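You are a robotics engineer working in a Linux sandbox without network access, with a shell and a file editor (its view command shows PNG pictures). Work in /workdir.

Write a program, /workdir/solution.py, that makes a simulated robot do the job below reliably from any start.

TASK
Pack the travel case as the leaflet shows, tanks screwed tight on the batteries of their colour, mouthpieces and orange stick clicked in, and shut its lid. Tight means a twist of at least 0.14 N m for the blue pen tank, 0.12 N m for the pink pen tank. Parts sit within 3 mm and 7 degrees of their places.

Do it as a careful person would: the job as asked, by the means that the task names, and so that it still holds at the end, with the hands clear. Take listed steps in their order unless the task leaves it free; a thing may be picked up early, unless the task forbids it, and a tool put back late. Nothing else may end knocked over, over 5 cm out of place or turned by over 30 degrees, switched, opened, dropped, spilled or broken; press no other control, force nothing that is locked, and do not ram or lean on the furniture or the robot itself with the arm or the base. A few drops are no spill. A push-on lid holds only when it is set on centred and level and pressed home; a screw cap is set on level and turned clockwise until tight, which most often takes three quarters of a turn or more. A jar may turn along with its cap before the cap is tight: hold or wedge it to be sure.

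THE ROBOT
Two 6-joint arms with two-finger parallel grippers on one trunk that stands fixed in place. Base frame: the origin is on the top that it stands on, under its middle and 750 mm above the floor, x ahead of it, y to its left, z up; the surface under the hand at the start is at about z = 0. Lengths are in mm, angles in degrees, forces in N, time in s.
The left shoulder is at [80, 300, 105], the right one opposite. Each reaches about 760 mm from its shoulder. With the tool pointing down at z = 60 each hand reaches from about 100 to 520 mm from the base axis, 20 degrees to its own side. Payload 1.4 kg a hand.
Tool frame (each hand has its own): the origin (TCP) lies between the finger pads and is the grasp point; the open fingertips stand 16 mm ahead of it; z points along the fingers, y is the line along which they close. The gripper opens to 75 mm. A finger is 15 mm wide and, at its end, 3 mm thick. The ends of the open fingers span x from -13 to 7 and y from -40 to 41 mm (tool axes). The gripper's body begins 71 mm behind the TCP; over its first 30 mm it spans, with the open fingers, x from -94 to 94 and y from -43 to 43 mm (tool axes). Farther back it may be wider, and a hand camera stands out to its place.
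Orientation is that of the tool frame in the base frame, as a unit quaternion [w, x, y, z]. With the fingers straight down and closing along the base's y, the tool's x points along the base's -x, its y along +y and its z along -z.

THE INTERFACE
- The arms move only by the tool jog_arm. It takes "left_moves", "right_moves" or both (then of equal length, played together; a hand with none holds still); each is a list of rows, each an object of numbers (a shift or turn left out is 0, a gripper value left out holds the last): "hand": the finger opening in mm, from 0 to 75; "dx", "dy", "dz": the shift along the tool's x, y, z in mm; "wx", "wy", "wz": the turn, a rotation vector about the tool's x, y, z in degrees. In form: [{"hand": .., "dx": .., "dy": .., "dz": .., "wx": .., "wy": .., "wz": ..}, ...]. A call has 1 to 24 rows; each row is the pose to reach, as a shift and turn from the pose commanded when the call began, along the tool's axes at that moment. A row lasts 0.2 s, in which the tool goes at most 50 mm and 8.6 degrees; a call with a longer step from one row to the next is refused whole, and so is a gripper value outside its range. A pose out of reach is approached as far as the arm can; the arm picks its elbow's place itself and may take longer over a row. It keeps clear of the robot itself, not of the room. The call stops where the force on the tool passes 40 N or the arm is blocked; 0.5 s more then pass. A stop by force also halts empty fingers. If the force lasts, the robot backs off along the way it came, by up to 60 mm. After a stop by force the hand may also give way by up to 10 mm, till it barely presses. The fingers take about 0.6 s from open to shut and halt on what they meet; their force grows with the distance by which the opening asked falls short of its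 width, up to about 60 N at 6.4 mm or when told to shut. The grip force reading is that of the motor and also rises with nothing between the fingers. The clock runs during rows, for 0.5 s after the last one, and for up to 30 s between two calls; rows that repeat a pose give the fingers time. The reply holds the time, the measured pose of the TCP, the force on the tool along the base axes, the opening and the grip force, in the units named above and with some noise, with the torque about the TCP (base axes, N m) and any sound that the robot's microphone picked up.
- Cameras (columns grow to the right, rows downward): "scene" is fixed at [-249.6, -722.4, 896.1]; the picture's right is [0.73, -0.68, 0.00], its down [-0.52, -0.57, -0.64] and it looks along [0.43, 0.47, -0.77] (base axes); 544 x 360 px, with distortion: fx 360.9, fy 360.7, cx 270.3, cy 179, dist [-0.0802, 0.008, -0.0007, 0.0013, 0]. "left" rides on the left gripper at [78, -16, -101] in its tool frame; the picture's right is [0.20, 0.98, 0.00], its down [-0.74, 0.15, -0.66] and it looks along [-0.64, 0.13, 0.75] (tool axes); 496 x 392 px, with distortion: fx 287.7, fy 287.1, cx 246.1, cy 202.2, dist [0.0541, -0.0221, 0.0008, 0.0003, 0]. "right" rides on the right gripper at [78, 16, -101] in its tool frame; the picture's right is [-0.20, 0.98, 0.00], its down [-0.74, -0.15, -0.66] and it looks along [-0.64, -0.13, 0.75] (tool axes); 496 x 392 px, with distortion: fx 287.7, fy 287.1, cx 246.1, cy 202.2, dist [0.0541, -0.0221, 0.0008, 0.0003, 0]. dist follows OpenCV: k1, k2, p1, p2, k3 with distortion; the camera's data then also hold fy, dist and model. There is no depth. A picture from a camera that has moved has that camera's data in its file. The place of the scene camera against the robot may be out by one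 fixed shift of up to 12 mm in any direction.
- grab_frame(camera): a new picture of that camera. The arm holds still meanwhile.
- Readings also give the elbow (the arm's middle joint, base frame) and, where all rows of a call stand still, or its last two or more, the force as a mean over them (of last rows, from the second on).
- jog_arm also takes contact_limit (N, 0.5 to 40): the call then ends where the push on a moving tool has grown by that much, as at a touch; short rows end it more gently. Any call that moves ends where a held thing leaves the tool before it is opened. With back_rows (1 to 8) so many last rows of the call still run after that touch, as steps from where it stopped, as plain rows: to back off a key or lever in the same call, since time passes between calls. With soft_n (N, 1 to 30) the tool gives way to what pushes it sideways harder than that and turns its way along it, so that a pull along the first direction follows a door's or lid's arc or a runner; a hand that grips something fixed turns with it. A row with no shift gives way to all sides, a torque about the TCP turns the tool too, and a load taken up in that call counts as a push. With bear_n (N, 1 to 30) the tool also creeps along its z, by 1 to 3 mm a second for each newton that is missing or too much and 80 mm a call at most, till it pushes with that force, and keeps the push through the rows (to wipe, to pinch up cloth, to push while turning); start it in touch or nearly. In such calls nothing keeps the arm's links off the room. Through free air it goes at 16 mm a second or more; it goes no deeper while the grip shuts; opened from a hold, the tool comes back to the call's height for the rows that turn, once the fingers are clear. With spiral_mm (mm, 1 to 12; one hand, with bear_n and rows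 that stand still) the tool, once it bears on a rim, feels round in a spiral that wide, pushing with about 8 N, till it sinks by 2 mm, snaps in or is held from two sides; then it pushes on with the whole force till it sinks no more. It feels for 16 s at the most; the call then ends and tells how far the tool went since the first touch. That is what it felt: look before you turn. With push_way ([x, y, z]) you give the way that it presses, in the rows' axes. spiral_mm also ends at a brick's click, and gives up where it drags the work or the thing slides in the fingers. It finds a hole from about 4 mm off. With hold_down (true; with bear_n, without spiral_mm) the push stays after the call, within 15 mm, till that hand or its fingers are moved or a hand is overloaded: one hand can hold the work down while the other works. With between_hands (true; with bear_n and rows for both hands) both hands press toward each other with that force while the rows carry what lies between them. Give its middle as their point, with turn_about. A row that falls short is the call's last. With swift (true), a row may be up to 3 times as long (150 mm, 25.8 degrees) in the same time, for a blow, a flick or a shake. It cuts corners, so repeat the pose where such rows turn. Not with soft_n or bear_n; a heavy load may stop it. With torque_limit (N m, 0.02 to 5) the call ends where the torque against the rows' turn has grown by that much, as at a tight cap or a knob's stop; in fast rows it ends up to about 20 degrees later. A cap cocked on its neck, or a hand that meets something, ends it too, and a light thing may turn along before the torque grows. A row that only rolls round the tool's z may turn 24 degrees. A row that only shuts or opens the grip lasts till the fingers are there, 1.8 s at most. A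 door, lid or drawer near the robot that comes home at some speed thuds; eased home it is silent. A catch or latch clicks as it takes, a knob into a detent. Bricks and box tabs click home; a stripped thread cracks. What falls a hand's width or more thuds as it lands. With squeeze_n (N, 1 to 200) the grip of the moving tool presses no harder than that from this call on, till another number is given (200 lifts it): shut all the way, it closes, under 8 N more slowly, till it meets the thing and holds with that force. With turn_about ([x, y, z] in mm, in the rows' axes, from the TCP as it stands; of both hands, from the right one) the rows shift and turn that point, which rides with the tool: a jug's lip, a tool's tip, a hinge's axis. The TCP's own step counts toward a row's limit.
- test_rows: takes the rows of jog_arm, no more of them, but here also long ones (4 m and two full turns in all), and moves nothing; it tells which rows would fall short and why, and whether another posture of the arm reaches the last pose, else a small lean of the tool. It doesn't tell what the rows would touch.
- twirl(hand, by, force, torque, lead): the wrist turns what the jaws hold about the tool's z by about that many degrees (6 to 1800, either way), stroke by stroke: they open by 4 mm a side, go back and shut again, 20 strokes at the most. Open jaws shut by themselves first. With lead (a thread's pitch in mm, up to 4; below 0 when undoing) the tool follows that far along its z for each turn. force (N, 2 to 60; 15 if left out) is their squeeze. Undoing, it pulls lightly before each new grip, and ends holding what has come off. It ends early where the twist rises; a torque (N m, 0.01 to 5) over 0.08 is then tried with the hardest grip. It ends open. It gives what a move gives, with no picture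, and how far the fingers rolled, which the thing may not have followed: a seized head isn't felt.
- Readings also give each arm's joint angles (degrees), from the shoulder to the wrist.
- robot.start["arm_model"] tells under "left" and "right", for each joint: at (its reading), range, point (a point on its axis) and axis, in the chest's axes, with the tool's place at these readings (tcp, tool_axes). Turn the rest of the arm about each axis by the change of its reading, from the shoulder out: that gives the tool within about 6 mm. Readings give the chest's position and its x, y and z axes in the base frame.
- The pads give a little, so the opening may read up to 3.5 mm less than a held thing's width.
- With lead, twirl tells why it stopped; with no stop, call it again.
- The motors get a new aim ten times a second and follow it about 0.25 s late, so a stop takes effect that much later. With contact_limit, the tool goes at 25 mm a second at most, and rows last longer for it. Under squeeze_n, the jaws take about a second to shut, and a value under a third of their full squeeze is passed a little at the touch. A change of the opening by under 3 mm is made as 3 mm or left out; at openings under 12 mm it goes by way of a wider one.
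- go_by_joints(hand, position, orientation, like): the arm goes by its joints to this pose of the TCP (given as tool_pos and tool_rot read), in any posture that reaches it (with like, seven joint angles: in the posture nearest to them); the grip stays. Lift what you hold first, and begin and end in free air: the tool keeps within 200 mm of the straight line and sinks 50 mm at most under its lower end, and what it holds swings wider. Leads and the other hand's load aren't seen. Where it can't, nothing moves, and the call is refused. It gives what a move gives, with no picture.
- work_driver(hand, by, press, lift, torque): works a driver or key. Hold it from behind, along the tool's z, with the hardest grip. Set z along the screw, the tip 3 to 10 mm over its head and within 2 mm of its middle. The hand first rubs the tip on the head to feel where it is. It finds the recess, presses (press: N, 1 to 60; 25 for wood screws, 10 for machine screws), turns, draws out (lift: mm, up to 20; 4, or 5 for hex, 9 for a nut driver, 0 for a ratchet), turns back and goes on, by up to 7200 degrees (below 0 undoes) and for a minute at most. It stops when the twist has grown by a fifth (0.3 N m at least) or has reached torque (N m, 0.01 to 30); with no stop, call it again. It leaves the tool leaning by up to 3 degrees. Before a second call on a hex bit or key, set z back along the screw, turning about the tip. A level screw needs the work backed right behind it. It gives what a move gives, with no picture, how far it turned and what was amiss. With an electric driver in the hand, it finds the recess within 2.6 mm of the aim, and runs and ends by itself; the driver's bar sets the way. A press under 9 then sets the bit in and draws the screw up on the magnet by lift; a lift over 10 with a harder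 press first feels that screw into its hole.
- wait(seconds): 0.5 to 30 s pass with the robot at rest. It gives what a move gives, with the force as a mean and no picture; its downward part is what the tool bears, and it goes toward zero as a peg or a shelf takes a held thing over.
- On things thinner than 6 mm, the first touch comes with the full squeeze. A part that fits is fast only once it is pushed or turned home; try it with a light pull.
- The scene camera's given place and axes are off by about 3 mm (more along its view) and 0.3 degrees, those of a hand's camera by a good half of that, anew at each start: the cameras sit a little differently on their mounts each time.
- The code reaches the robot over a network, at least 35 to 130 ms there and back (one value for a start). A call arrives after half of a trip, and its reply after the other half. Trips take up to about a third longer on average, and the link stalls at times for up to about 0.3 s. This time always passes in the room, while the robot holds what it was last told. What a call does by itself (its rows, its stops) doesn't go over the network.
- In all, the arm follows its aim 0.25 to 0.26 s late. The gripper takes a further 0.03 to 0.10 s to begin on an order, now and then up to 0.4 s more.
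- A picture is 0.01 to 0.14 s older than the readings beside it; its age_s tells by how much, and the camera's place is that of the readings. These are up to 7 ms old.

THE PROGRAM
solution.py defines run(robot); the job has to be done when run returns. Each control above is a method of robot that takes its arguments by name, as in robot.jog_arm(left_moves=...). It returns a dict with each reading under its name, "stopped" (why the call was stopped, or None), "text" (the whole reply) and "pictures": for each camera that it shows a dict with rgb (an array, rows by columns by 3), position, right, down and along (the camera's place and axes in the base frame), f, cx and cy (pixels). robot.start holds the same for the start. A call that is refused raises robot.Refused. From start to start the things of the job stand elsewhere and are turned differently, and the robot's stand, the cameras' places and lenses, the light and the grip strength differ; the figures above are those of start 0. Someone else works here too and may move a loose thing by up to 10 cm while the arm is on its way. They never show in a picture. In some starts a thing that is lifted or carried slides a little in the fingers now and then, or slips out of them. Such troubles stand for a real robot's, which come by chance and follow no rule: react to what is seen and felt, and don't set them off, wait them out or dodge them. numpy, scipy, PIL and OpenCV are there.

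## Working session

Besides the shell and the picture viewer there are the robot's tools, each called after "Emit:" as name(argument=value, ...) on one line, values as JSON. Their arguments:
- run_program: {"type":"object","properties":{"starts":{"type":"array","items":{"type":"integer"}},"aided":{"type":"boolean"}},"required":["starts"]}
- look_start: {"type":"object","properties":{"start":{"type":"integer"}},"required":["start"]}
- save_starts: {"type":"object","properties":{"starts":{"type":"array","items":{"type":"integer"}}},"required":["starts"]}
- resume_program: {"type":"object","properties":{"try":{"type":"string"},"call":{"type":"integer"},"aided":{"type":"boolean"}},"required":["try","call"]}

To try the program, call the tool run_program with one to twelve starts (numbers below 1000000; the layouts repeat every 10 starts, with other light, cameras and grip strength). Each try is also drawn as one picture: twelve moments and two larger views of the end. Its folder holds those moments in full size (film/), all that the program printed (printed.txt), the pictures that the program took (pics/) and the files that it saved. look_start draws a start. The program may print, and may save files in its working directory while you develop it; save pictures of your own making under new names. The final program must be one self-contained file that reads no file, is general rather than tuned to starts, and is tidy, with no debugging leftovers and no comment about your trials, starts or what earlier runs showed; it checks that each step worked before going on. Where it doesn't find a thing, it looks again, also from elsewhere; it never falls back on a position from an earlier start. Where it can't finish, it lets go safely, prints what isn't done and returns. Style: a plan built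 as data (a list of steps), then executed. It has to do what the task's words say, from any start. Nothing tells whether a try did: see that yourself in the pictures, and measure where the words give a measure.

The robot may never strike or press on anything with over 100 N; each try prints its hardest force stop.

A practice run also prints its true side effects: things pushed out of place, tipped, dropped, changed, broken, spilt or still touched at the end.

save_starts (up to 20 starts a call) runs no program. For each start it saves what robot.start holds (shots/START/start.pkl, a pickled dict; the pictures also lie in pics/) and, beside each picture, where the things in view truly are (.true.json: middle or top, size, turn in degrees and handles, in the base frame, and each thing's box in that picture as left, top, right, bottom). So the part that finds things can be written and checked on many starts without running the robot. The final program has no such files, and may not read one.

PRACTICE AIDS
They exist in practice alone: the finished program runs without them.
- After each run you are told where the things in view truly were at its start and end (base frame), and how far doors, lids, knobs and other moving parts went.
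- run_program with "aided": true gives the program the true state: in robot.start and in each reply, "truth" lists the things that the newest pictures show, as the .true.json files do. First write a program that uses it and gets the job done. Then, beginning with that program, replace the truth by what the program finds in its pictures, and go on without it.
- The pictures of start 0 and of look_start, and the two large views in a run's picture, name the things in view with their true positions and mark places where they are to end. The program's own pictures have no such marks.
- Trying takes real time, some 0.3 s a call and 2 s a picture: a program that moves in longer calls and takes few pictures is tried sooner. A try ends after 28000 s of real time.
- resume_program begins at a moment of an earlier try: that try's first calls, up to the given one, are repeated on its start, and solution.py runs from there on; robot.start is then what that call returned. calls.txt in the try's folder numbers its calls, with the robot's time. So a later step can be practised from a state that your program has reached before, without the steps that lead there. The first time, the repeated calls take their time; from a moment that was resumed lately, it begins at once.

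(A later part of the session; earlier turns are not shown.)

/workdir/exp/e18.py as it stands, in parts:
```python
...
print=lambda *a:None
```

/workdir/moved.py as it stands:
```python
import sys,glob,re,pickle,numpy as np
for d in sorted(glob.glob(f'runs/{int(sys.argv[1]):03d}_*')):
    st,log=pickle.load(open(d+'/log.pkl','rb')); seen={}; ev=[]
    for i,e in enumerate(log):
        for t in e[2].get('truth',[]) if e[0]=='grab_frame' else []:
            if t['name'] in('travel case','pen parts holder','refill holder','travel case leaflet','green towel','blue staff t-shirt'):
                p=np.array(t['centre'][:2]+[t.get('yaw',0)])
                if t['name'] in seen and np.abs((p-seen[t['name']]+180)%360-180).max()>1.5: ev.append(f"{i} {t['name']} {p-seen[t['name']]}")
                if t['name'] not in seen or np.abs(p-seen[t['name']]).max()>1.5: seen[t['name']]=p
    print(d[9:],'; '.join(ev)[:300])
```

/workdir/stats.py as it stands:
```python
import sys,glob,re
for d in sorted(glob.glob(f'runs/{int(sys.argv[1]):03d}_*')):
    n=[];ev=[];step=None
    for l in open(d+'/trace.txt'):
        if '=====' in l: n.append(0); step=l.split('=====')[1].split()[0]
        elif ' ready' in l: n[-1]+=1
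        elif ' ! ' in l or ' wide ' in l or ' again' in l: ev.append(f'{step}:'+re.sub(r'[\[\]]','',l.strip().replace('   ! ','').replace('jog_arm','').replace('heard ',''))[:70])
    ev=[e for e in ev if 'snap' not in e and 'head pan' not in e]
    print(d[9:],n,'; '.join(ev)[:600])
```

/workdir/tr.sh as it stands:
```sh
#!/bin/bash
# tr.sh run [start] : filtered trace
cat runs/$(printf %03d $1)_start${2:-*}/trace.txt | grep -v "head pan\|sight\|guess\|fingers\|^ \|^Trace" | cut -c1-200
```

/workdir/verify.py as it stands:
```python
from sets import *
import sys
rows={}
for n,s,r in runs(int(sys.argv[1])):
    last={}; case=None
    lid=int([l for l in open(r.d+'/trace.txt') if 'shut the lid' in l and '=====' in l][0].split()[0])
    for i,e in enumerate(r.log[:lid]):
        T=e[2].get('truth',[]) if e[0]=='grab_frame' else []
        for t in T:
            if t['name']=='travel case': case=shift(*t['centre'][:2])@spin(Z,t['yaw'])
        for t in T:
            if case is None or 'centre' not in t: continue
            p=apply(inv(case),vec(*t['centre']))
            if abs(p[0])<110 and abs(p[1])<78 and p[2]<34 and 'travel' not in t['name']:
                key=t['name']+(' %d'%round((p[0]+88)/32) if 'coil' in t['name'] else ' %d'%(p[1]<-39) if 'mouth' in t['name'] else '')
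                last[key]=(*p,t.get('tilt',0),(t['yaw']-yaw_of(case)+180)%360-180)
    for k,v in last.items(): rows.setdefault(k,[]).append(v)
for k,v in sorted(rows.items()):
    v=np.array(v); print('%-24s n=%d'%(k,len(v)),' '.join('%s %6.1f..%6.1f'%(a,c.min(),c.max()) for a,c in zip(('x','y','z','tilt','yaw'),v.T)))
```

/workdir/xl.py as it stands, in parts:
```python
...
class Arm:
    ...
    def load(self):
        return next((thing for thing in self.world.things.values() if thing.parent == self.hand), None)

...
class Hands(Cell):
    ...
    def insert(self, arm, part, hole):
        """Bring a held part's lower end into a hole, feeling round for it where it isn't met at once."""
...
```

Emit:
run_program(starts=[100,101,102,103,104,105,106,107,108,109], aided=true)

```text
start 100: the program ran to its end; ended at 1334 s after 863 calls; force stops 0; side effects: none; picture: runs/041_start100/film.png
truly, at the start (base frame, mm): travel case middle [213.0, -240.0, 11.0], turned -87.0 degrees; blue pen battery middle [207.0, 108.0, 41.0], turned -92.0 degrees; pink pen battery middle [205.0, 58.0, 41.0], turned -92.0 degrees; white wall plug middle [192.0, -17.0, 27.0], turned 178.0 degrees; short car plug middle [132.0, -492.0, 21.0], turned -178.0 degrees; tobacco refill middle [231.0, -511.0, 27.0], turned -88.0 degrees; menthol refill middle [227.0, -420.0, 27.0], turned -88.0 degrees; brass pen coil middle [180.0, -467.0, 18.0], turned -88.0 degrees; vanilla refill middle [229.0, -465.0, 27.0], turned -88.0 degrees; brass pen coil middle [182.0, -513.0, 18.0], turned -88.0 degrees; cherry refill middle [233.0, -557.0, 27.0], turned -88.0 degrees; brass pen coil middle [184.0, -559.0, 18.0], turned -88.0 degrees; blue pen tank middle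 [158.0, 60.0, 31.0], turned -92.0 degrees; pink pen tank middle [160.0, 110.0, 31.0], turned -92.0 degrees; orange charging stick middle [117.0, -14.0, 29.0], turned 178.0 degrees; blue staff t-shirt middle [234.0, 350.0, 41.0], its own corners (two of the hem, then the upper outer ends) [[232.0, 481.0, 4.0], [257.0, 331.0, 2.0], [127.0, 446.0, 1.0], [298.0, 434.0, 1.0]], the middle of its top edge [208.0, 220.0, 7.0], 13% lying open
truly, at the end (base frame, mm): travel case middle [213.0, -240.0, 11.0], turned -87.0 degrees; white wall plug middle [228.0, -162.0, 23.0], turned -45.0 degrees; orange charging stick middle [230.0, -194.0, 23.0], turned -26.0 degrees; blue staff t-shirt middle [234.0, 350.0, 41.0], its own corners (two of the hem, then the upper outer ends) [[232.0, 481.0, 4.0], [257.0, 331.0, 2.0], [127.0, 446.0, 1.0], [298.0, 434.0, 1.0]], the middle of its top edge [208.0, 220.0, 7.0], 13% lying open; travel case lid middle [213.0, -240.0, 48.0], turned to -0.0 degrees (shut 0.0, open 112.0); refill holder middle [182.0, -490.0, 7.0], turned -88.0 degrees; travel case leaflet middle [514.0, 103.0, 133.0], turned -94.0 degrees; green towel middle [513.0, -532.0, 22.0], its own corners [[531.0, -416.0, 1.0], [486.0, -510.0, 1.0], [531.0, -682.0, 1.0], [633.0, -566.0, 1.0]], 22% lying open; pen parts holder middle [159.0, 39.0, 10.0], turned -92.0 degrees
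truly, parts that move: travel case lid turns from 0 (shut) to 112 (open) degrees: 112 at the start, -0 to 112 on the way, -0 at the end
The case is packed and shut.

start 101: the program ran to its end; ended at 1401 s after 902 calls; force stops 1, the hardest at 40 N; side effects: none; picture: runs/041_start101/film.png
truly, at the start (base frame, mm): travel case middle [216.0, -208.0, 11.0], turned -93.0 degrees; blue pen battery middle [215.0, 110.0, 41.0], turned -90.0 degrees; pink pen battery middle [215.0, 60.0, 41.0], turned -90.0 degrees; white wall plug middle [205.0, -15.0, 27.0], turned -180.0 degrees; short car plug middle [119.0, -474.0, 21.0], turned 161.0 degrees; tobacco refill middle [204.0, -527.0, 27.0], turned -109.0 degrees; brass pen coil middle [158.0, -511.0, 18.0], turned -109.0 degrees; cherry refill middle [189.0, -571.0, 27.0], turned -109.0 degrees; brass pen coil middle [143.0, -555.0, 18.0], turned -109.0 degrees; blue pen tank middle [168.0, 60.0, 31.0], turned -90.0 degrees; black mouthpiece middle [120.0, 110.0, 24.0], turned -90.0 degrees; pink pen tank middle [168.0, 110.0, 31.0], turned -90.0 degrees; black mouthpiece middle [120.0, 60.0, 24.0], turned -90.0 degrees; orange charging stick middle [130.0, -15.0, 29.0], turned 180.0 degrees; travel case lid middle [352.0, -214.0, 88.0], turned to 112.0 degrees (shut 0.0, open 112.0); blue staff t-shirt middle [234.0, 350.0, 41.0], its own corners (two of the hem, then the upper outer ends) [[232.0, 481.0, 4.0], [257.0, 331.0, 2.0], [127.0, 446.0, 1.0], [298.0, 434.0, 1.0]], the middle of its top edge [208.0, 220.0, 7.0], 13% lying open
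truly, at the end (base frame, mm): travel case middle [216.0, -208.0, 11.0], turned -93.0 degrees; white wall plug middle [238.0, -132.0, 23.0], turned -51.0 degrees; orange charging stick middle [237.0, -164.0, 23.0], turned -165.0 degrees; blue staff t-shirt middle [234.0, 350.0, 41.0], its own corners (two of the hem, then the upper outer ends) [[232.0, 481.0, 4.0], [257.0, 331.0, 2.0], [127.0, 446.0, 1.0], [298.0, 434.0, 1.0]], the middle of its top edge [208.0, 220.0, 7.0], 13% lying open; travel case lid middle [216.0, -208.0, 48.0], turned to -0.0 degrees (shut 0.0, open 112.0); refill holder middle [167.0, -490.0, 7.0], turned -109.0 degrees; travel case leaflet middle [485.0, 68.0, 133.0], turned -78.0 degrees; green towel middle [513.0, -532.0, 22.0], its own corners [[531.0, -416.0, 1.0], [486.0, -510.0, 1.0], [531.0, -682.0, 1.0], [633.0, -566.0, 1.0]], 22% lying open; pen parts holder middle [170.0, 40.0, 10.0], turned -90.0 degrees
truly, parts that move: travel case lid turns from 0 (shut) to 112 (open) degrees: 112 at the start, -0 to 112 on the way, -0 at the end
Trouble while trying to click the pink pen's mouthpiece in: the left arm stopped in row 1 (left hand): the force on the tool passed its limit at 40 N (the readings are from after the stop); the commanded pose is now the measured one.
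The case is packed and shut.

start 102: the program ran to its end; ended at 1301 s after 859 calls; force stops 0; side effects: none; picture: runs/041_start102/film.png
truly, at the start (base frame, mm): travel case middle [195.0, 41.0, 11.0], turned 97.0 degrees; blue pen battery middle [181.0, -315.0, 41.0], turned 96.0 degrees; pink pen battery middle [176.0, -266.0, 41.0], turned 96.0 degrees; white wall plug middle [177.0, -190.0, 27.0], turned 6.0 degrees; short car plug middle [279.0, 288.0, 21.0], turned -5.0 degrees; tobacco refill middle [183.0, 319.0, 27.0], turned 85.0 degrees; menthol refill middle [176.0, 227.0, 27.0], turned 85.0 degrees; vanilla refill middle [179.0, 273.0, 27.0], turned 85.0 degrees; cherry refill middle [187.0, 365.0, 27.0], turned 85.0 degrees; blue pen tank middle [222.0, -260.0, 31.0], turned 96.0 degrees; pink pen tank middle [228.0, -310.0, 31.0], turned 96.0 degrees; orange charging stick middle [252.0, -181.0, 29.0], turned 6.0 degrees; refill holder middle [229.0, 292.0, 7.0], turned 85.0 degrees; pen parts holder middle [218.0, -241.0, 10.0], turned 96.0 degrees; blue staff t-shirt middle [166.0, -550.0, 41.0], its own corners (two of the hem, then the upper outer ends) [[168.0, -681.0, 4.0], [143.0, -531.0, 2.0], [273.0, -646.0, 1.0], [102.0, -634.0, 1.0]], the middle of its top edge [192.0, -420.0, 7.0], 13% lying open; travel case lid middle [61.0, 24.0, 88.0], turned to 112.0 degrees (shut 0.0, open 112.0)
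truly, at the end (base frame, mm): travel case middle [195.0, 41.0, 11.0], turned 97.0 degrees; refill holder middle [229.0, 292.0, 7.0], turned 85.0 degrees; pen parts holder middle [218.0, -241.0, 10.0], turned 97.0 degrees; blue staff t-shirt middle [166.0, -550.0, 41.0], its own corners (two of the hem, then the upper outer ends) [[168.0, -681.0, 4.0], [143.0, -531.0, 2.0], [273.0, -646.0, 1.0], [102.0, -634.0, 1.0]], the middle of its top edge [192.0, -420.0, 7.0], 13% lying open; travel case lid middle [196.0, 41.0, 48.0], turned to -0.0 degrees (shut 0.0, open 112.0)
truly, parts that move: travel case lid turns from 0 (shut) to 112 (open) degrees: 112 at the start, -0 to 112 on the way, -0 at the end
Trouble while trying to pack the car plug: the car plug isn't in its place.
The case is packed and shut.

start 103: the program ran to its end; ended at 1247 s after 822 calls; force stops 0; side effects: none; picture: runs/041_start103/film.png
truly, at the start (base frame, mm): travel case middle [201.0, -232.0, 11.0], turned -89.0 degrees; blue pen battery middle [231.0, 102.0, 41.0], turned -100.0 degrees; pink pen battery middle [222.0, 52.0, 41.0], turned -100.0 degrees; white wall plug middle [199.0, -19.0, 27.0], turned 170.0 degrees; short car plug middle [164.0, -499.0, 21.0], turned 180.0 degrees; tobacco refill middle [262.0, -523.0, 27.0], turned -90.0 degrees; brass pen coil middle [214.0, -431.0, 18.0], turned -90.0 degrees; menthol refill middle [263.0, -431.0, 27.0], turned -90.0 degrees; brass pen coil middle [213.0, -477.0, 18.0], turned -90.0 degrees; vanilla refill middle [262.0, -477.0, 27.0], turned -90.0 degrees; brass pen coil middle [213.0, -523.0, 18.0], turned -90.0 degrees; cherry refill middle [262.0, -569.0, 27.0], turned -90.0 degrees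; brass pen coil middle [213.0, -569.0, 18.0], turned -90.0 degrees; blue pen tank middle [176.0, 61.0, 31.0], turned -100.0 degrees; black mouthpiece middle [138.0, 119.0, 24.0], turned -100.0 degrees; pink pen tank middle [185.0, 110.0, 31.0], turned -100.0 degrees
truly, at the end (base frame, mm): travel case middle [201.0, -232.0, 11.0], turned -89.0 degrees; white wall plug middle [217.0, -155.0, 23.0], turned -47.0 degrees; orange charging stick middle [218.0, -187.0, 23.0], turned 36.0 degrees; blue staff t-shirt middle [234.0, 350.0, 41.0], its own corners (two of the hem, then the upper outer ends) [[232.0, 481.0, 4.0], [257.0, 331.0, 2.0], [127.0, 446.0, 1.0], [298.0, 434.0, 1.0]], the middle of its top edge [208.0, 220.0, 7.0], 13% lying open; travel case lid middle [201.0, -232.0, 48.0], turned to -0.0 degrees (shut 0.0, open 112.0); refill holder middle [214.0, -500.0, 7.0], turned -90.0 degrees; travel case leaflet middle [451.0, 146.0, 133.0], turned -88.0 degrees; green towel middle [513.0, -532.0, 22.0], its own corners [[531.0, -416.0, 1.0], [486.0, -510.0, 1.0], [531.0, -682.0, 1.0], [633.0, -566.0, 1.0]], 22% lying open; pen parts holder middle [174.0, 41.0, 10.0], turned -100.0 degrees
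truly, parts that move: travel case lid turns from 0 (shut) to 112 (open) degrees: -0 at the start, -0 to -0 on the way, -0 at the end
The case is packed and shut.

start 104: the program ran to its end; ended at 1218 s after 833 calls; force stops 0; side effects: none; picture: runs/041_start104/film.png
truly, at the start (base frame, mm): travel case middle [219.0, -231.0, 11.0], turned -90.0 degrees; blue pen battery middle [219.0, 120.0, 41.0], turned -84.0 degrees; pink pen battery middle [225.0, 70.0, 41.0], turned -84.0 degrees; white wall plug middle [223.0, -5.0, 27.0], turned -174.0 degrees; short car plug middle [132.0, -475.0, 21.0], turned 174.0 degrees; tobacco refill middle [227.0, -509.0, 27.0], turned -96.0 degrees; brass pen coil middle [189.0, -412.0, 18.0], turned -96.0 degrees; menthol refill middle [237.0, -417.0, 27.0], turned -96.0 degrees; brass pen coil middle [184.0, -458.0, 18.0], turned -96.0 degrees; vanilla refill middle [232.0, -463.0, 27.0], turned -96.0 degrees; brass pen coil middle [179.0, -503.0, 18.0], turned -96.0 degrees; cherry refill middle [222.0, -554.0, 27.0], turned -96.0 degrees; brass pen coil middle [174.0, -549.0, 18.0], turned -96.0 degrees; blue pen tank middle [178.0, 65.0, 31.0], turned -84.0 degrees; black mouthpiece middle [125.0, 109.0, 24.0], turned -84.0 degrees; pink pen tank middle [172.0, 115.0, 31.0], turned -84.0 degrees
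truly, at the end (base frame, mm): travel case middle [219.0, -231.0, 11.0], turned -90.0 degrees; white wall plug middle [237.0, -154.0, 23.0], turned -49.0 degrees; orange charging stick middle [237.0, -186.0, 23.0], turned -20.0 degrees; blue staff t-shirt middle [234.0, 350.0, 41.0], its own corners (two of the hem, then the upper outer ends) [[232.0, 481.0, 4.0], [257.0, 331.0, 2.0], [127.0, 446.0, 1.0], [298.0, 434.0, 1.0]], the middle of its top edge [208.0, 220.0, 7.0], 13% lying open; travel case lid middle [219.0, -231.0, 48.0], turned to -0.0 degrees (shut 0.0, open 112.0); refill holder middle [182.0, -481.0, 7.0], turned -96.0 degrees; green towel middle [513.0, -532.0, 22.0], its own corners [[531.0, -416.0, 1.0], [486.0, -510.0, 1.0], [531.0, -682.0, 1.0], [633.0, -566.0, 1.0]], 22% lying open; travel case leaflet middle [512.0, 41.0, 133.0], turned -93.0 degrees; pen parts holder middle [182.0, 45.0, 10.0], turned -84.0 degrees
truly, parts that move: travel case lid turns from 0 (shut) to 112 (open) degrees: -0 at the start, -0 to -0 on the way, -0 at the end
The case is packed and shut.

start 105: the program ran to its end; ended at 1237 s after 833 calls; force stops 0; side effects: none; picture: runs/041_start105/film.png
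truly, at the start (base frame, mm): travel case middle [216.0, -238.0, 11.0], turned -97.0 degrees; blue pen battery middle [201.0, 110.0, 41.0], turned -91.0 degrees; pink pen battery middle [200.0, 60.0, 41.0], turned -91.0 degrees; white wall plug middle [188.0, -15.0, 27.0], turned 179.0 degrees; short car plug middle [165.0, -485.0, 21.0], turned -178.0 degrees; tobacco refill middle [263.0, -506.0, 27.0], turned -88.0 degrees; brass pen coil middle [212.0, -415.0, 18.0], turned -88.0 degrees; menthol refill middle [261.0, -414.0, 27.0], turned -88.0 degrees; brass pen coil middle [213.0, -461.0, 18.0], turned -88.0 degrees; vanilla refill middle [262.0, -460.0, 27.0], turned -88.0 degrees; brass pen coil middle [214.0, -507.0, 18.0], turned -88.0 degrees; cherry refill middle [265.0, -552.0, 27.0], turned -88.0 degrees; brass pen coil middle [216.0, -553.0, 18.0], turned -88.0 degrees; blue pen tank middle [153.0, 61.0, 31.0], turned -91.0 degrees; black mouthpiece middle [106.0, 112.0, 24.0], turned -91.0 degrees; pink pen tank middle [154.0, 111.0, 31.0], turned -91.0 degrees
truly, at the end (base frame, mm): travel case middle [216.0, -238.0, 11.0], turned -97.0 degrees; white wall plug middle [244.0, -164.0, 23.0], turned -55.0 degrees; orange charging stick middle [240.0, -196.0, 23.0], turned 20.0 degrees; blue staff t-shirt middle [234.0, 350.0, 41.0], its own corners (two of the hem, then the upper outer ends) [[232.0, 481.0, 4.0], [257.0, 331.0, 2.0], [127.0, 446.0, 1.0], [298.0, 434.0, 1.0]], the middle of its top edge [208.0, 220.0, 7.0], 13% lying open; travel case lid middle [216.0, -238.0, 48.0], turned to -0.0 degrees (shut 0.0, open 112.0); refill holder middle [215.0, -484.0, 7.0], turned -88.0 degrees; green towel middle [513.0, -532.0, 22.0],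 its own corners [[531.0, -416.0, 1.0], [486.0, -510.0, 1.0], [531.0, -682.0, 1.0], [633.0, -566.0, 1.0]], 22% lying open; travel case leaflet middle [483.0, 61.0, 133.0], turned -83.0 degrees; pen parts holder middle [155.0, 41.0, 10.0], turned -91.0 degrees
truly, parts that move: travel case lid turns from 0 (shut) to 112 (open) degrees: -0 at the start, -0 to -0 on the way, -0 at the end
The case is packed and shut.

start 106: the program ran to its end; ended at 1245 s after 824 calls; force stops 0; side effects: none; picture: runs/041_start106/film.png
truly, at the start (base frame, mm): travel case middle [211.0, -202.0, 11.0], turned -83.0 degrees; blue pen battery middle [215.0, 110.0, 41.0], turned -90.0 degrees; pink pen battery middle [215.0, 60.0, 41.0], turned -90.0 degrees; white wall plug middle [205.0, -15.0, 27.0], turned -180.0 degrees; short car plug middle [151.0, -475.0, 21.0], turned 170.0 degrees; tobacco refill middle [244.0, -515.0, 27.0], turned -100.0 degrees; brass pen coil middle [212.0, -416.0, 18.0], turned -100.0 degrees; menthol refill middle [260.0, -424.0, 27.0], turned -100.0 degrees; brass pen coil middle [204.0, -461.0, 18.0], turned -100.0 degrees; vanilla refill middle [252.0, -470.0, 27.0], turned -100.0 degrees; brass pen coil middle [196.0, -507.0, 18.0], turned -100.0 degrees; cherry refill middle [236.0, -560.0, 27.0], turned -100.0 degrees; brass pen coil middle [188.0, -552.0, 18.0], turned -100.0 degrees; blue pen tank middle [168.0, 60.0, 31.0], turned -90.0 degrees; pink pen tank middle [168.0, 110.0, 31.0], turned -90.0 degrees; orange charging stick middle [130.0, -15.0, 29.0], turned 180.0 degrees
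truly, at the end (base frame, mm): travel case middle [211.0, -202.0, 11.0], turned -83.0 degrees; white wall plug middle [219.0, -124.0, 23.0], turned -41.0 degrees; orange charging stick middle [223.0, -155.0, 23.0], turned -4.0 degrees; blue staff t-shirt middle [234.0, 350.0, 41.0], its own corners (two of the hem, then the upper outer ends) [[232.0, 481.0, 4.0], [257.0, 331.0, 2.0], [127.0, 446.0, 1.0], [298.0, 434.0, 1.0]], the middle of its top edge [208.0, 220.0, 7.0], 13% lying open; travel case lid middle [211.0, -203.0, 48.0], turned to -0.0 degrees (shut 0.0, open 112.0); refill holder middle [201.0, -484.0, 7.0], turned -100.0 degrees; travel case leaflet middle [480.0, 131.0, 133.0], turned -87.0 degrees; green towel middle [513.0, -532.0, 22.0], its own corners [[531.0, -416.0, 1.0], [486.0, -510.0, 1.0], [531.0, -682.0, 1.0], [633.0, -566.0, 1.0]], 22% lying open; pen parts holder middle [170.0, 40.0, 10.0], turned -90.0 degrees
truly, parts that move: travel case lid turns from 0 (shut) to 112 (open) degrees: 112 at the start, -0 to 112 on the way, -0 at the end
The case is packed and shut.

start 107: the program ran to its end; ended at 1238 s after 817 calls; force stops 0; side effects: none; picture: runs/041_start107/film.png
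truly, at the start (base frame, mm): travel case middle [201.0, -70.0, 11.0], turned 86.0 degrees; blue pen battery middle [182.0, -415.0, 41.0], turned 88.0 degrees; pink pen battery middle [184.0, -365.0, 41.0], turned 88.0 degrees; white wall plug middle [197.0, -290.0, 27.0], turned -2.0 degrees; short car plug middle [272.0, 196.0, 21.0], turned 3.0 degrees; tobacco refill middle [173.0, 214.0, 27.0], turned 93.0 degrees; brass pen coil middle [227.0, 125.0, 18.0], turned 93.0 degrees; menthol refill middle [178.0, 122.0, 27.0], turned 93.0 degrees; brass pen coil middle [225.0, 171.0, 18.0], turned 93.0 degrees; vanilla refill middle [176.0, 168.0, 27.0], turned 93.0 degrees; brass pen coil middle [222.0, 217.0, 18.0], turned 93.0 degrees; cherry refill middle [171.0, 260.0, 27.0], turned 93.0 degrees; brass pen coil middle [220.0, 263.0, 18.0], turned 93.0 degrees; blue pen tank middle [231.0, -366.0, 31.0], turned 88.0 degrees; pink pen tank middle [229.0, -416.0, 31.0], turned 88.0 degrees; orange charging stick middle [272.0, -293.0, 29.0], turned -2.0 degrees
truly, at the end (base frame, mm): travel case middle [201.0, -70.0, 11.0], turned 86.0 degrees; pen parts holder middle [230.0, -346.0, 10.0], turned 88.0 degrees; refill holder middle [223.0, 194.0, 7.0], turned 93.0 degrees; travel case lid middle [201.0, -70.0, 48.0], turned to -0.0 degrees (shut 0.0, open 112.0); blue staff t-shirt middle [166.0, -650.0, 41.0], its own corners (two of the hem, then the upper outer ends) [[168.0, -781.0, 4.0], [143.0, -631.0, 2.0], [273.0, -746.0, 1.0], [102.0, -734.0, 1.0]], the middle of its top edge [192.0, -520.0, 7.0], 13% lying open; travel case leaflet middle [-139.0, -375.0, 133.0], turned 93.0 degrees
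truly, parts that move: travel case lid turns from 0 (shut) to 112 (open) degrees: 112 at the start, -0 to 112 on the way, -0 at the end
The case is packed and shut.

start 108: the program ran to its end; ended at 1255 s after 793 calls; force stops 0; side effects: none; picture: runs/041_start108/film.png
truly, at the start (base frame, mm): travel case middle [216.0, -203.0, 11.0], turned -97.0 degrees; blue pen battery middle [212.0, 111.0, 41.0], turned -95.0 degrees; pink pen battery middle [208.0, 61.0, 41.0], turned -95.0 degrees; white wall plug middle [192.0, -13.0, 27.0], turned 175.0 degrees; short car plug middle [163.0, -484.0, 21.0], turned 179.0 degrees; tobacco refill middle [261.0, -508.0, 27.0], turned -91.0 degrees; brass pen coil middle [213.0, -416.0, 18.0], turned -91.0 degrees; menthol refill middle [262.0, -416.0, 27.0], turned -91.0 degrees; brass pen coil middle [213.0, -462.0, 18.0], turned -91.0 degrees; vanilla refill middle [262.0, -462.0, 27.0], turned -91.0 degrees; brass pen coil middle [212.0, -508.0, 18.0], turned -91.0 degrees; cherry refill middle [261.0, -554.0, 27.0], turned -91.0 degrees; brass pen coil middle [212.0, -554.0, 18.0], turned -91.0 degrees; blue pen tank middle [161.0, 65.0, 31.0], turned -95.0 degrees; pink pen tank middle [165.0, 115.0, 31.0], turned -95.0 degrees; orange charging stick middle [117.0, -7.0, 29.0], turned 175.0 degrees
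truly, at the end (base frame, mm): travel case middle [216.0, -203.0, 11.0], turned -97.0 degrees; white wall plug middle [244.0, -129.0, 23.0], turned -55.0 degrees; orange charging stick middle [240.0, -160.0, 23.0], turned -146.0 degrees; blue staff t-shirt middle [234.0, 350.0, 41.0], its own corners (two of the hem, then the upper outer ends) [[232.0, 481.0, 4.0], [257.0, 331.0, 2.0], [127.0, 446.0, 1.0], [298.0, 434.0, 1.0]], the middle of its top edge [208.0, 220.0, 7.0], 13% lying open; travel case lid middle [216.0, -202.0, 48.0], turned to -0.0 degrees (shut 0.0, open 112.0); refill holder middle [213.0, -485.0, 7.0], turned -91.0 degrees; travel case leaflet middle [498.0, 154.0, 133.0], turned -95.0 degrees; green towel middle [513.0, -532.0, 22.0], its own corners [[531.0, -416.0, 1.0], [486.0, -510.0, 1.0], [531.0, -682.0, 1.0], [633.0, -566.0, 1.0]], 22% lying open; pen parts holder middle [162.0, 45.0, 10.0], turned -95.0 degrees
truly, parts that move: travel case lid turns from 0 (shut) to 112 (open) degrees: -0 at the start, -0 to -0 on the way, -0 at the end
The case is packed and shut.

start 109: the program ran to its end; ended at 1273 s after 837 calls; force stops 0; side effects: none; picture: runs/041_start109/film.png
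truly, at the start (base frame, mm): travel case middle [212.0, -239.0, 11.0], turned -93.0 degrees; blue pen battery middle [217.0, 118.0, 41.0], turned -87.0 degrees; pink pen battery middle [220.0, 68.0, 41.0], turned -87.0 degrees; white wall plug middle [213.0, -8.0, 27.0], turned -177.0 degrees; short car plug middle [128.0, -509.0, 21.0], turned -172.0 degrees; tobacco refill middle [229.0, -519.0, 27.0], turned -82.0 degrees; brass pen coil middle [168.0, -434.0, 18.0], turned -82.0 degrees; menthol refill middle [216.0, -428.0, 27.0], turned -82.0 degrees; brass pen coil middle [174.0, -480.0, 18.0], turned -82.0 degrees; vanilla refill middle [222.0, -473.0, 27.0], turned -82.0 degrees; brass pen coil middle [180.0, -526.0, 18.0], turned -82.0 degrees; cherry refill middle [235.0, -565.0, 27.0], turned -82.0 degrees; brass pen coil middle [186.0, -571.0, 18.0], turned -82.0 degrees; blue pen tank middle [173.0, 65.0, 31.0], turned -87.0 degrees; black mouthpiece middle [122.0, 113.0, 24.0], turned -87.0 degrees; pink pen tank middle [170.0, 115.0, 31.0], turned -87.0 degrees
truly, at the end (base frame, mm): travel case middle [212.0, -239.0, 11.0], turned -93.0 degrees; white wall plug middle [235.0, -163.0, 23.0], turned -53.0 degrees; orange charging stick middle [233.0, -195.0, 23.0], turned -86.0 degrees; blue staff t-shirt middle [234.0, 350.0, 41.0], its own corners (two of the hem, then the upper outer ends) [[232.0, 481.0, 4.0], [257.0, 331.0, 2.0], [127.0, 446.0, 1.0], [298.0, 434.0, 1.0]], the middle of its top edge [208.0, 220.0, 7.0], 13% lying open; travel case lid middle [212.0, -239.0, 48.0], turned to -0.0 degrees (shut 0.0, open 112.0); refill holder middle [178.0, -503.0, 7.0], turned -82.0 degrees; green towel middle [513.0, -532.0, 22.0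], its own corners [[531.0, -416.0, 1.0], [486.0, -510.0, 1.0], [531.0, -682.0, 1.0], [633.0, -566.0, 1.0]], 22% lying open; travel case leaflet middle [465.0, 88.0, 133.0], turned -97.0 degrees; pen parts holder middle [176.0, 45.0, 10.0], turned -87.0 degrees
truly, parts that move: travel case lid turns from 0 (shut) to 112 (open) degrees: -0 at the start, -0 to -0 on the way, -0 at the end
The case is packed and shut.
```

```bash
cd /workdir; python3 stats.py 41; python3 verify.py 41; python3 slides.py 41; python3 moved.py 41
```

```text
start100 [0, 1, 0, 1, 1, 0, 4, 1, 1, 1, 1, 1, 2, 1, 1, 1, 1, 1, 1, 1, 1, 1, 0] 22:849  thud
start101 [0, 1, 0, 1, 1, 0, 2, 1, 1, 1, 1, 1, 1, 1, 1, 1, 1, 1, 1, 1, 1, 2, 0] 8:365  stopped stopped in row 1 (left hand): the force on the tool passe; 8:365 again the left arm stopped in row 1 (left hand): the force on the ; 22:891  thud
start102 [0, 1, 0, 2, 1, 0, 1, 1, 1, 1, 1, 2, 1, 1, 1, 1, 1, 1, 1, 1, 1, 1, 0] 11:483 again the car plug isn't in its place; 22:848  thud
start103 [0, 1, 0, 1, 1, 0, 1, 1, 1, 2, 1, 1, 2, 1, 1, 1, 1, 1, 1, 1, 1, 1, 0] 22:810  thud
start104 [0, 1, 0, 1, 1, 0, 1, 1, 1, 1, 2, 1, 1, 1, 1, 1, 1, 1, 1, 1, 1, 1, 0] 
start105 [0, 1, 0, 1, 1, 0, 1, 1, 1, 1, 1, 1, 2, 1, 1, 1, 1, 1, 1, 1, 1, 1, 0] 22:821  thud
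start106 [0, 1, 0, 1, 1, 0, 1, 1, 1, 1, 1, 1, 1, 1, 1, 1, 1, 1, 1, 1, 1, 1, 0] 
start107 [0, 1, 0, 1, 1, 0, 1, 1, 1, 1, 1, 1, 1, 1, 1, 1, 1, 1, 1, 2, 1, 1, 0] 22:803  thud
start108 [0, 1, 0, 1, 1, 0, 1, 1, 1, 1, 1, 1, 1, 1, 1, 1, 1, 1, 1, 1, 1, 1, 0] 22:781  thud
start109 [0, 1, 0, 1, 1, 0, 1, 1, 1, 1, 1, 1, 1, 1, 1, 1, 1, 1, 1, 1, 1, 1, 0] 22:825  thud
black mouthpiece 0       n=6 x   17.9..  19.4 y  -23.0.. -21.8 z   20.0..  20.0 tilt   90.0..  90.0 yaw  -90.0.. -90.0
black mouthpiece 1       n=10 x   18.5..  21.1 y  -55.1.. -53.4 z   20.0..  20.0 tilt   89.0..  90.0 yaw  -91.0..  92.0
blue pen battery         n=10 x  -63.8.. -61.0 y  -55.5.. -53.8 z   20.0..  20.0 tilt   90.0..  90.0 yaw  -90.0.. -90.0
blue pen tank            n=10 x   -8.3..  -5.9 y  -55.6.. -53.9 z   20.0..  20.0 tilt   90.0..  90.0 yaw  -90.0..  90.0
brass pen coil 0         n=10 x  -89.0.. -86.6 y   57.5..  58.9 z   24.0..  24.0 tilt    0.0..   0.0 yaw  -60.0.. 160.0
brass pen coil 1         n=10 x  -57.3.. -55.2 y   58.0..  59.1 z   24.0..  24.0 tilt    0.0..   0.0 yaw  -90.0.. 171.0
brass pen coil 2         n=10 x  -25.1.. -23.1 y   57.3..  59.4 z   24.0..  24.0 tilt    0.0..   0.0 yaw  -90.0.. 170.0
brass pen coil 3         n=10 x    6.9..   9.2 y   57.4..  59.0 z   24.0..  24.0 tilt    0.0..   0.0 yaw -100.0.. 171.0
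cherry refill            n=10 x   87.1..  89.1 y  -54.8.. -52.4 z   29.0..  29.0 tilt    0.0..   0.0 yaw  -70.0..  90.0
menthol refill           n=10 x   87.1..  88.9 y   17.4..  19.0 z   29.0..  29.0 tilt    0.0..   0.0 yaw  -70.0..  90.0
orange charging stick    n=6 x  -46.2.. -45.0 y   17.6..  19.4 z   23.0..  23.0 tilt   90.0..  90.0 yaw  -72.0.. 140.0
pink pen battery         n=10 x  -63.7.. -61.7 y  -23.3.. -21.3 z   20.0..  20.0 tilt   90.0..  90.0 yaw  -90.0..  90.0
pink pen tank            n=10 x   -8.2..  -6.3 y  -23.4.. -21.9 z   20.0..  20.0 tilt   90.0..  90.0 yaw  -90.0..  90.0
short car plug           n=10 x   23.3..  26.0 y   17.1..  19.4 z   22.0..  22.0 tilt   90.0..  90.0 yaw  -90.0.. -89.0
tobacco refill           n=10 x   87.0..  88.4 y   53.1..  55.7 z   29.0..  29.0 tilt    0.0..   0.0 yaw -170.0..  20.0
vanilla refill           n=10 x   86.9..  88.5 y  -18.5.. -16.4 z   29.0..  29.0 tilt    0.0..   0.0 yaw  -50.0..  31.0
white wall plug          n=10 x  -77.4.. -76.4 y   17.3..  19.1 z   23.0..  23.0 tilt   90.0..  90.0 yaw -134.0..  47.0
41 102 81 ['car plug@520:-5x4']
41 106 76 ['wall plug@560:4x3']
start100 
start101 
start102 
start103 
start104 
start105 
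start106 
start107 
start108 
start109 
```

```bash
cd /workdir && ./tr.sh 41 101 | awk '$1>=335 && $1<=410' | cut -c1-170; echo; ./tr.sh 41 102 | awk '$1>=450 && $1<=540' | cut -c1-170; cat tq.py
```

```text
335 load blue mouthpiece 0.87 20 [-0.50 0.07 -0.43 -0.13 -0.97 0.05] [2.71 0.12 26.39] [-14.02 -0.14 -55.56]
337 part blue battery 0.97 171 [0.09 -0.28 -0.01 0.03 0.00 0.00]
337 load blue mouthpiece 0.87 20 [-0.55 0.10 -0.53 -0.15 -0.57 0.06] [2.77 0.14 26.27] [-14.41 -0.16 -55.46]
339 part blue battery 0.98 157 [0.12 -0.26 -0.01 0.04 0.18 0.00]
341 ready
342 sunk [0.95 0.77 0.11] [0.60 0.00 1.60]
343 sunk [1.71 0.89 -0.76] [0.20 -0.20 3.40]
344 sunk [1.41 1.27 -1.64] [-1.10 1.20 2.70]
345 sunk [3.02 2.33 -2.04] [0.90 -0.60 6.00]
346 sunk [2.25 0.37 -2.54] [2.30 -3.50 9.00]
347 sunk [0.64 1.22 -3.37] [0.40 0.10 6.30]
348 sunk [0.58 1.36 -4.02] [-0.30 0.10 7.60]
349 sunk [0.34 1.22 -4.42] [0.60 -1.60 10.30]
350 sunk [1.22 1.61 -5.47] [-2.60 0.70 8.30]
351    ! jog_arm [[heard snap]]
351 sunk [0.95 1.20 -8.14] [1.00 -0.40 11.00]
358 ===== 8 click the pink pen's mouthpiece in
358 lean pink mouthpiece 15.00
360 part pink mouthpiece 1.00 30 [0.03 0.07 0.00 -0.06 0.00 -0.00]
362 part pink mouthpiece 1.00 30 [-0.27 0.95 0.00 -0.38 -0.12 0.00]
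365    ! jog_arm [[stopped stopped in row 1 (left hand): the force on the tool passed its limit at 40 N (the readings are from after the stop); the commanded pose is now 
365 again the left arm stopped in row 1 (left hand): the force on the tool passed its limit at 40 N (the readings are from after the stop); the commanded pose is now the 
392 lean pink mouthpiece 15.00
395 part pink mouthpiece 1.00 30 [-0.37 0.57 -0.01 -0.24 -0.18 0.00]
397 part pink mouthpiece 1.00 30 [-0.35 0.60 -0.01 -0.23 -0.16 0.00]
403 grip pink mouthpiece 8.00
406 load pink mouthpiece 0.81 17 [-0.08 0.02 0.09 -0.03 -2.15 0.00] [1.14 0.02 26.44] [-12.50 -0.03 -55.92]
408 part pink battery 0.97 171 [-0.27 -0.07 -0.01 0.02 -0.09 0.00]
408 load pink mouthpiece 0.81 17 [-0.08 0.02 0.08 -0.04 -2.15 0.00] [1.14 0.04 26.43] [-12.51 -0.04 -55.92]
410 part pink battery 0.96 149 [-0.28 -0.16 -0.01 0.07 0.06 0.00]

450 load blue battery 0.89 62 [-0.74 -0.02 -0.45 0.00 0.16 -0.12] [-47.76 0.08 9.67] [57.30 -0.12 0.32]
450 at [[0.60 0.09 -0.12] [0.58 0.81 2.35]] [0.60 -1.60 1.90]
450 at [[0.60 0.09 -0.12] [0.58 0.81 2.35]] [0.60 -1.60 1.90]
456 placed blue battery 0.91 94 [0.66 0.54 1.21 0.00 -1.33 0.13]
456 ===== 11 pack the car plug
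458 part car plug 0.91 122 [0.08 -0.17 0.09 -0.12 0.02 0.00]
460 part car plug 0.81 102 [0.06 -0.31 0.34 -0.30 -0.06 0.00]
462 grip car plug 19.40
465 load car plug 0.93 79 [0.08 -0.05 -0.13 0.02 -0.24 -0.11] [-23.89 -0.00 12.18] [57.30 -0.11 0.22]
467 load car plug 0.94 80 [0.30 0.03 -0.43 -0.01 0.15 -0.11] [-23.64 0.08 12.04] [57.30 -0.11 -0.17]
469 load car plug 0.95 81 [0.33 0.02 -0.40 -0.01 0.33 -0.05] [-23.61 0.04 12.14] [57.30 -0.05 -0.34]
471 ready
472 at [[0.13 0.09 4.74] [0.13 0.10 4.76]] [-0.10 -1.80 4.60]
472 at [[0.13 0.09 4.74] [0.13 0.10 4.76]] [-0.10 -1.80 4.60]
473 load car plug 0.98 65 [-0.04 -0.02 -0.03 0.01 -0.26 0.29] [-24.01 -0.15 12.26] [57.30 0.29 0.24]
473 at [[-0.23 1.16 4.57] [-0.23 0.83 4.11]] [-0.10 -1.80 4.60]
473 at [[-0.23 1.16 4.57] [-0.23 0.83 4.11]] [-0.10 -1.80 4.60]
479 placed car plug 0.88 115 [1.11 -0.74 3.73 0.01 0.01 1.67]
481 placed car plug 0.91 126 [0.70 0.42 5.32 0.02 -3.55 1.01]
483 placed car plug 0.84 119 [0.13 0.25 3.61 -0.00 -0.57 -1.25]
483 again the car plug isn't in its place
511 part car plug 0.85 110 [0.01 1.33 0.90 0.88 0.04 0.00]
513 part car plug 0.85 104 [-0.05 -1.58 1.57 -2.88 0.05 0.00]
518 grip car plug 19.10
521 load car plug 0.80 71 [-0.93 -0.32 0.88 0.17 -1.42 0.58] [-25.07 -0.57 14.13] [57.29 0.57 1.10]
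523 load car plug 0.84 75 [-0.86 -0.25 1.22 0.13 -0.29 0.34] [-24.93 -0.40 14.94] [57.30 0.34 -0.04]
525 load car plug 0.89 79 [-1.11 -0.22 1.45 0.11 -0.64 0.37] [-25.20 -0.38 15.02] [57.30 0.37 0.32]
528 ready
529 at [[-0.46 -0.28 2.21] [-0.46 -0.26 2.08]] [-0.90 0.30 1.40]
529 at [[-0.46 -0.28 2.21] [-0.46 -0.26 2.08]] [-0.90 0.30 1.40]
530 load car plug 0.93 63 [-0.04 -0.32 0.56 0.16 1.32 0.08] [-24.00 -0.37 14.95] [57.28 0.08 -1.64]
530 at [[1.20 -0.32 2.29] [1.17 -0.07 3.90]] [-0.90 0.30 1.40]
530 at [[1.20 -0.32 2.29] [1.17 -0.07 3.90]] [-0.90 0.30 1.40]
536 placed car plug 0.91 115 [-0.27 -1.28 2.18 -0.00 0.23 1.74]
536 ===== 12 click the stick into the wall plug
536 lean stick 0.00
539 part stick 0.81 50 [0.06 -0.04 0.00 -0.01 0.16 -0.09]
import sys,pickle,numpy as np,glob
from xl import *
# tq.py run start from to : readings in calls
d=glob.glob(f'runs/{int(sys.argv[1]):03d}_start{sys.argv[2]}')[0]
st,log=pickle.load(open(d+'/log.pkl','rb'))
for i in range(int(sys.argv[3]),int(sys.argv[4])):
    n,k,r,_=log[i]
    if n=='grab_frame': print(i,'pic',k['camera']); continue
    h='left' if 'left_moves' in k else 'right'; o=OTHER[h]
    T=rdpose(r,h); U=rdpose(r,o); R=T[:3,:3]
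    f=lambda v:' '.join('%6.1f'%x for x in v); g=lambda v:' '.join('%5.2f'%x for x in v)
    print(i,h[0],len(k[h+'_moves']),'w %.1f %.1f'%(r[h+'_gripper_width'],r[o+'_gripper_width']),'roll %4.0f'%r[h+'_joint angles'][6],'| F',f(np.array(r[h+'_force'])@U[:3,:3]),'|',f(np.array(r[o+'_force'])@U[:3,:3]),'| T',g(np.array(r[h+'_wrist_torque'])@U[:3,:3]),'|',g(np.array(r[o+'_wrist_torque'])@U[:3,:3]),'| rel',f((inv(U)@T)[:3,3]),(r['stopped'] or '')[:30])
```

```bash
cd /workdir && cat > /tmp/a.py <<'EOF'
import pickle,sys
sys.path.insert(0,'/workdir')
from xl import *
st,log=pickle.load(open('runs/041_start101/log.pkl','rb'))
for i in range(356,370):
    n,k,r,_=log[i]
    if n=='grab_frame':
        print(i,'pic',[(t['name'][:14],t['centre'],t.get('tilt')) for t in r.get('truth',[]) if 'mouth' in t['name'] or 'pen ' in t['name'] and 'coil' not in t['name']]); continue
    h='left' if 'left_moves' in k else 'right'
    print(i,h,len(k[h+'_moves']),{a:round(b,1) for a,b in k[h+'_moves'][-1].items()},r[h+'_tool_pos'],r[h+'_force'],r[h+'_gripper_width'],r[h+'_joint angles'],r['clock'])
print(log[364][2]['text'])
EOF
python3 /tmp/a.py; cat an.py
```

```text
356 left 1 {'dx': 0.0, 'dy': 0.0, 'dz': 0.0, 'wx': 0.0, 'wy': 0.0, 'wz': 0.0} [210.9, 96.5, 146.1] [0.9, -0.1, -0.2] 17.9 [53.3, -13.0, 0.0, 111.2, 61.7, 91.0, 4.7] 615.3
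357 left 2 {'dx': -4.8, 'dy': 1.0, 'dz': -13.6, 'wx': -0.0, 'wy': 0.3, 'wz': 0.0} [210.6, 97.7, 159.6] [-1.6, 3.7, -4.4] 17.9 [53.2, -12.8, 0.0, 108.0, 64.7, 91.1, 4.6] 616.3
358 left 15 {'dx': 59.8, 'dy': -117.2, 'dz': 71.6, 'wx': 10.2, 'wy': 0.1, 'wz': 27.9, 'hand': 26.4} [103.0, 43.1, 76.7] [-0.3, 0.7, 0.3] 25.9 [80.3, -11.0, 0.0, 125.5, 45.0, 90.2, 2.1] 620.9
359 pic [('blue pen batte', [214.0, 111.0, 41.0], 0), ('pink pen batte', [215.0, 60.0, 41.0], 0), ('blue pen tank', [214.0, 111.0, 97.0], 0), ('black mouthpie', [214.0, 110.0, 123.0], 2), ('pink pen tank', [215.0, 60.0, 97.0], 0), ('black mouthpie', [120.0, 60.0, 24.0], 0), ('pen parts hold', [170.0, 40.0, 10.0], 0)]
360 left 4 {'dx': 9.8, 'dy': 2.1, 'dz': 26.3, 'wx': -0.3, 'wy': 0.1, 'wz': 0.4} [105.0, 42.9, 47.7] [-1.2, 0.7, 1.3] 25.9 [80.1, -9.0, 0.0, 130.7, 38.0, 90.5, 1.8] 622.7
361 pic [('blue pen batte', [214.0, 111.0, 41.0], 0), ('pink pen batte', [215.0, 60.0, 41.0], 0), ('blue pen tank', [214.0, 111.0, 97.0], 0), ('black mouthpie', [214.0, 110.0, 123.0], 2), ('pink pen tank', [215.0, 60.0, 97.0], 0), ('black mouthpie', [120.0, 60.0, 24.0], 0), ('pen parts hold', [170.0, 40.0, 10.0], 0)]
362 left 1 {'dx': -0.2, 'dy': -0.2, 'dz': -4.2, 'wx': -0.2, 'wy': -0.2, 'wz': -0.3} [104.1, 45.3, 47.8] [-0.2, -1.5, -1.2] 25.9 [80.2, -9.1, 0.0, 130.6, 38.7, 90.6, 1.9] 624.0
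363 left 1 {'dx': -2.6, 'dy': 0.3, 'dz': 0.6, 'wx': 0.8, 'wy': -0.7, 'wz': -0.1} [104.2, 44.0, 49.1] [-0.5, -4.0, 0.8] 25.9 [79.8, -9.4, 0.0, 130.7, 38.3, 89.9, 1.8] 624.8
364 left 1 {'dx': 0.0, 'dy': 0.0, 'dz': 0.0, 'wx': 0.0, 'wy': 0.0, 'wz': 0.0, 'hand': 0.0} [104.3, 43.5, 49.9] [-0.4, -0.4, 0.5] 7.9 [79.9, -9.5, 0.0, 130.5, 38.5, 90.0, 2.0] 625.8
365 left 1 {'dx': 0.0, 'dy': 0.0, 'dz': -0.0, 'wx': -0.0, 'wy': 0.0, 'wz': 0.0} [104.2, 43.5, 49.9] [0.2, -0.2, 0.5] 7.9 [79.9, -9.5, 0.0, 130.5, 38.5, 90.0, 2.0] 626.6
366 left 1 {'dx': 0.0, 'dy': -0.1, 'dz': -0.0, 'wx': -0.0, 'wy': -0.0, 'wz': 0.0} [104.2, 43.6, 49.9] [-0.6, 0.1, -0.1] 7.9 [79.9, -9.5, 0.0, 130.5, 38.5, 90.0, 2.0] 627.5
367 right 1 {'dx': -1.5, 'dy': 2.0, 'dz': 0.9, 'wx': -0.4, 'wy': -0.0, 'wz': 0.1} [264.2, -358.6, 284.8] [0.6, 0.8, 0.8] 31.5 [-15.5, -26.7, 0.0, 91.3, 76.8, 90.8, 0.6] 628.3
368 right 1 {'dx': -0.6, 'dy': 1.5, 'dz': 0.6, 'wx': -0.3, 'wy': 0.1, 'wz': 0.2} [265.0, -357.4, 284.4] [0.0, -0.7, -0.2] 31.5 [-15.3, -26.5, 0.0, 91.3, 76.9, 90.7, 0.9] 629.1
369 left 1 {'dx': 0.0, 'dy': 0.0, 'dz': 0.0, 'wx': 0.0, 'wy': 0.0, 'wz': 0.0, 'hand': 21.9} [104.5, 43.6, 49.9] [-0.8, -0.8, -0.6] 21.9 [79.8, -9.5, 0.0, 130.5, 38.5, 90.0, 2.0] 630.2
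clock: 625.8
left_tool_pos: [104.3, 43.5, 49.9]
left_tool_rot: [0.135, 0.618, 0.766, -0.116]
left_force: [-0.4, -0.4, 0.5]
left_mean force: [-0.18, -1.74, 1.38]
left_wrist_torque: [0.04, 0.07, 0.02]
left_gripper_width: 7.9
left_finger_force: 50.0
left_joint angles: [79.9, -9.5, 0.0, 130.5, 38.5, 90.0, 2.0]
left_elbow: [55.8, 323.0, 365.0]
right_tool_pos: [263.0, -359.7, 284.9]
right_tool_rot: [0.326, 0.134, 0.934, -0.052]
right_force: [1.2, -0.3, 0.5]
right_mean force: [0.19, 0.39, 0.31]
right_wrist_torque: [0.0, -0.01, -0.01]
right_gripper_width: 31.5
right_finger_force: 0.1
right_joint angles: [-15.7, -26.8, 0.0, 91.3, 77.0, 91.0, 0.3]
right_elbow: [-34.9, -273.0, 340.9]
left joints allow a turn about the tool's z of: [130.0, -120.0]
chest position: [-0.1, -0.0, 105.0]
chest axes: [[1.0, 0.0, 0.0], [0.0, 1.0, 0.0], [0.0, 0.0, 1.0]]
stops so far: 1, the hardest at 40 N
stopped in row 1 (left hand): the force on the tool passed its limit at 40 N (the readings are from after the stop); the commanded pose is now the measured one
from ld import *
class Run:
    def __init__(s,n,start=None):
        s.d=glob.glob(f'runs/{int(n):03d}_*'+('' if start is None else f'start{start}'))[0]; s.st,s.log=pickle.load(open(s.d+'/log.pkl','rb'))
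        s.pics=[i for i,e in enumerate(s.log) if e[0]=='grab_frame' and e[1]['camera']!='scene']
    def world(s,i):
        w=World(s.st); S=s.log[i][3]; w.belief.x=S['x'].copy(); w.belief.P=S['P'].astype(float); w.q=dict(S['q']); w.opening=dict(S['opening'])
        for n,(p,l,*m) in S['things'].items():
            if n in w.things: w.things[n].parent=w.things.get(p,p); w.things[n].local=l; w.things[n].seat,w.things[n].untouched=m or (l,True)
        h=s.log[i][1]['camera']; return w,View(h,Picture(s.log[i][2]['pictures'][h]),w.q[h],w.opening[h])
    def rgb(s,i): return s.log[i][2]['pictures'][s.log[i][1]['camera']]['rgb']
def overlay(view,fits,sc=2,crop=None,gamma=.75):
    "fits: list of camera-frame edge arrays; green = matched, red = not"
    im=cv2.resize((255*(view.pic.rgb/255)**gamma).astype(np.uint8),None,fx=sc,fy=sc,interpolation=cv2.INTER_CUBIC)
    for E in fits:
        if not len(E): continue
        uv=view.pic.pixels(E[:,:3]); t,n,w=find_edges(view.pic,E,2); ok=(w>0)&(np.abs(np.sum((t-uv)*n,1))<.8)
        for p,o in zip(uv,ok):
            x,y=np.rint((p+.5)*sc-.5).astype(int); im[max(y,0):y+1+(sc>2),max(x,0):x+1+(sc>2)]=(0,255,0) if o else (255,0,0)
    if crop: im=im[crop[1]*sc:crop[3]*sc,crop[0]*sc:crop[2]*sc]
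    return im
def edges_of(w,view,thing,pose=None):
    pose=inv(w.camera(view))@w.pose(thing) if pose is None else pose
    return moved(pose,w.outline(view,w.family(thing))(pose))
```

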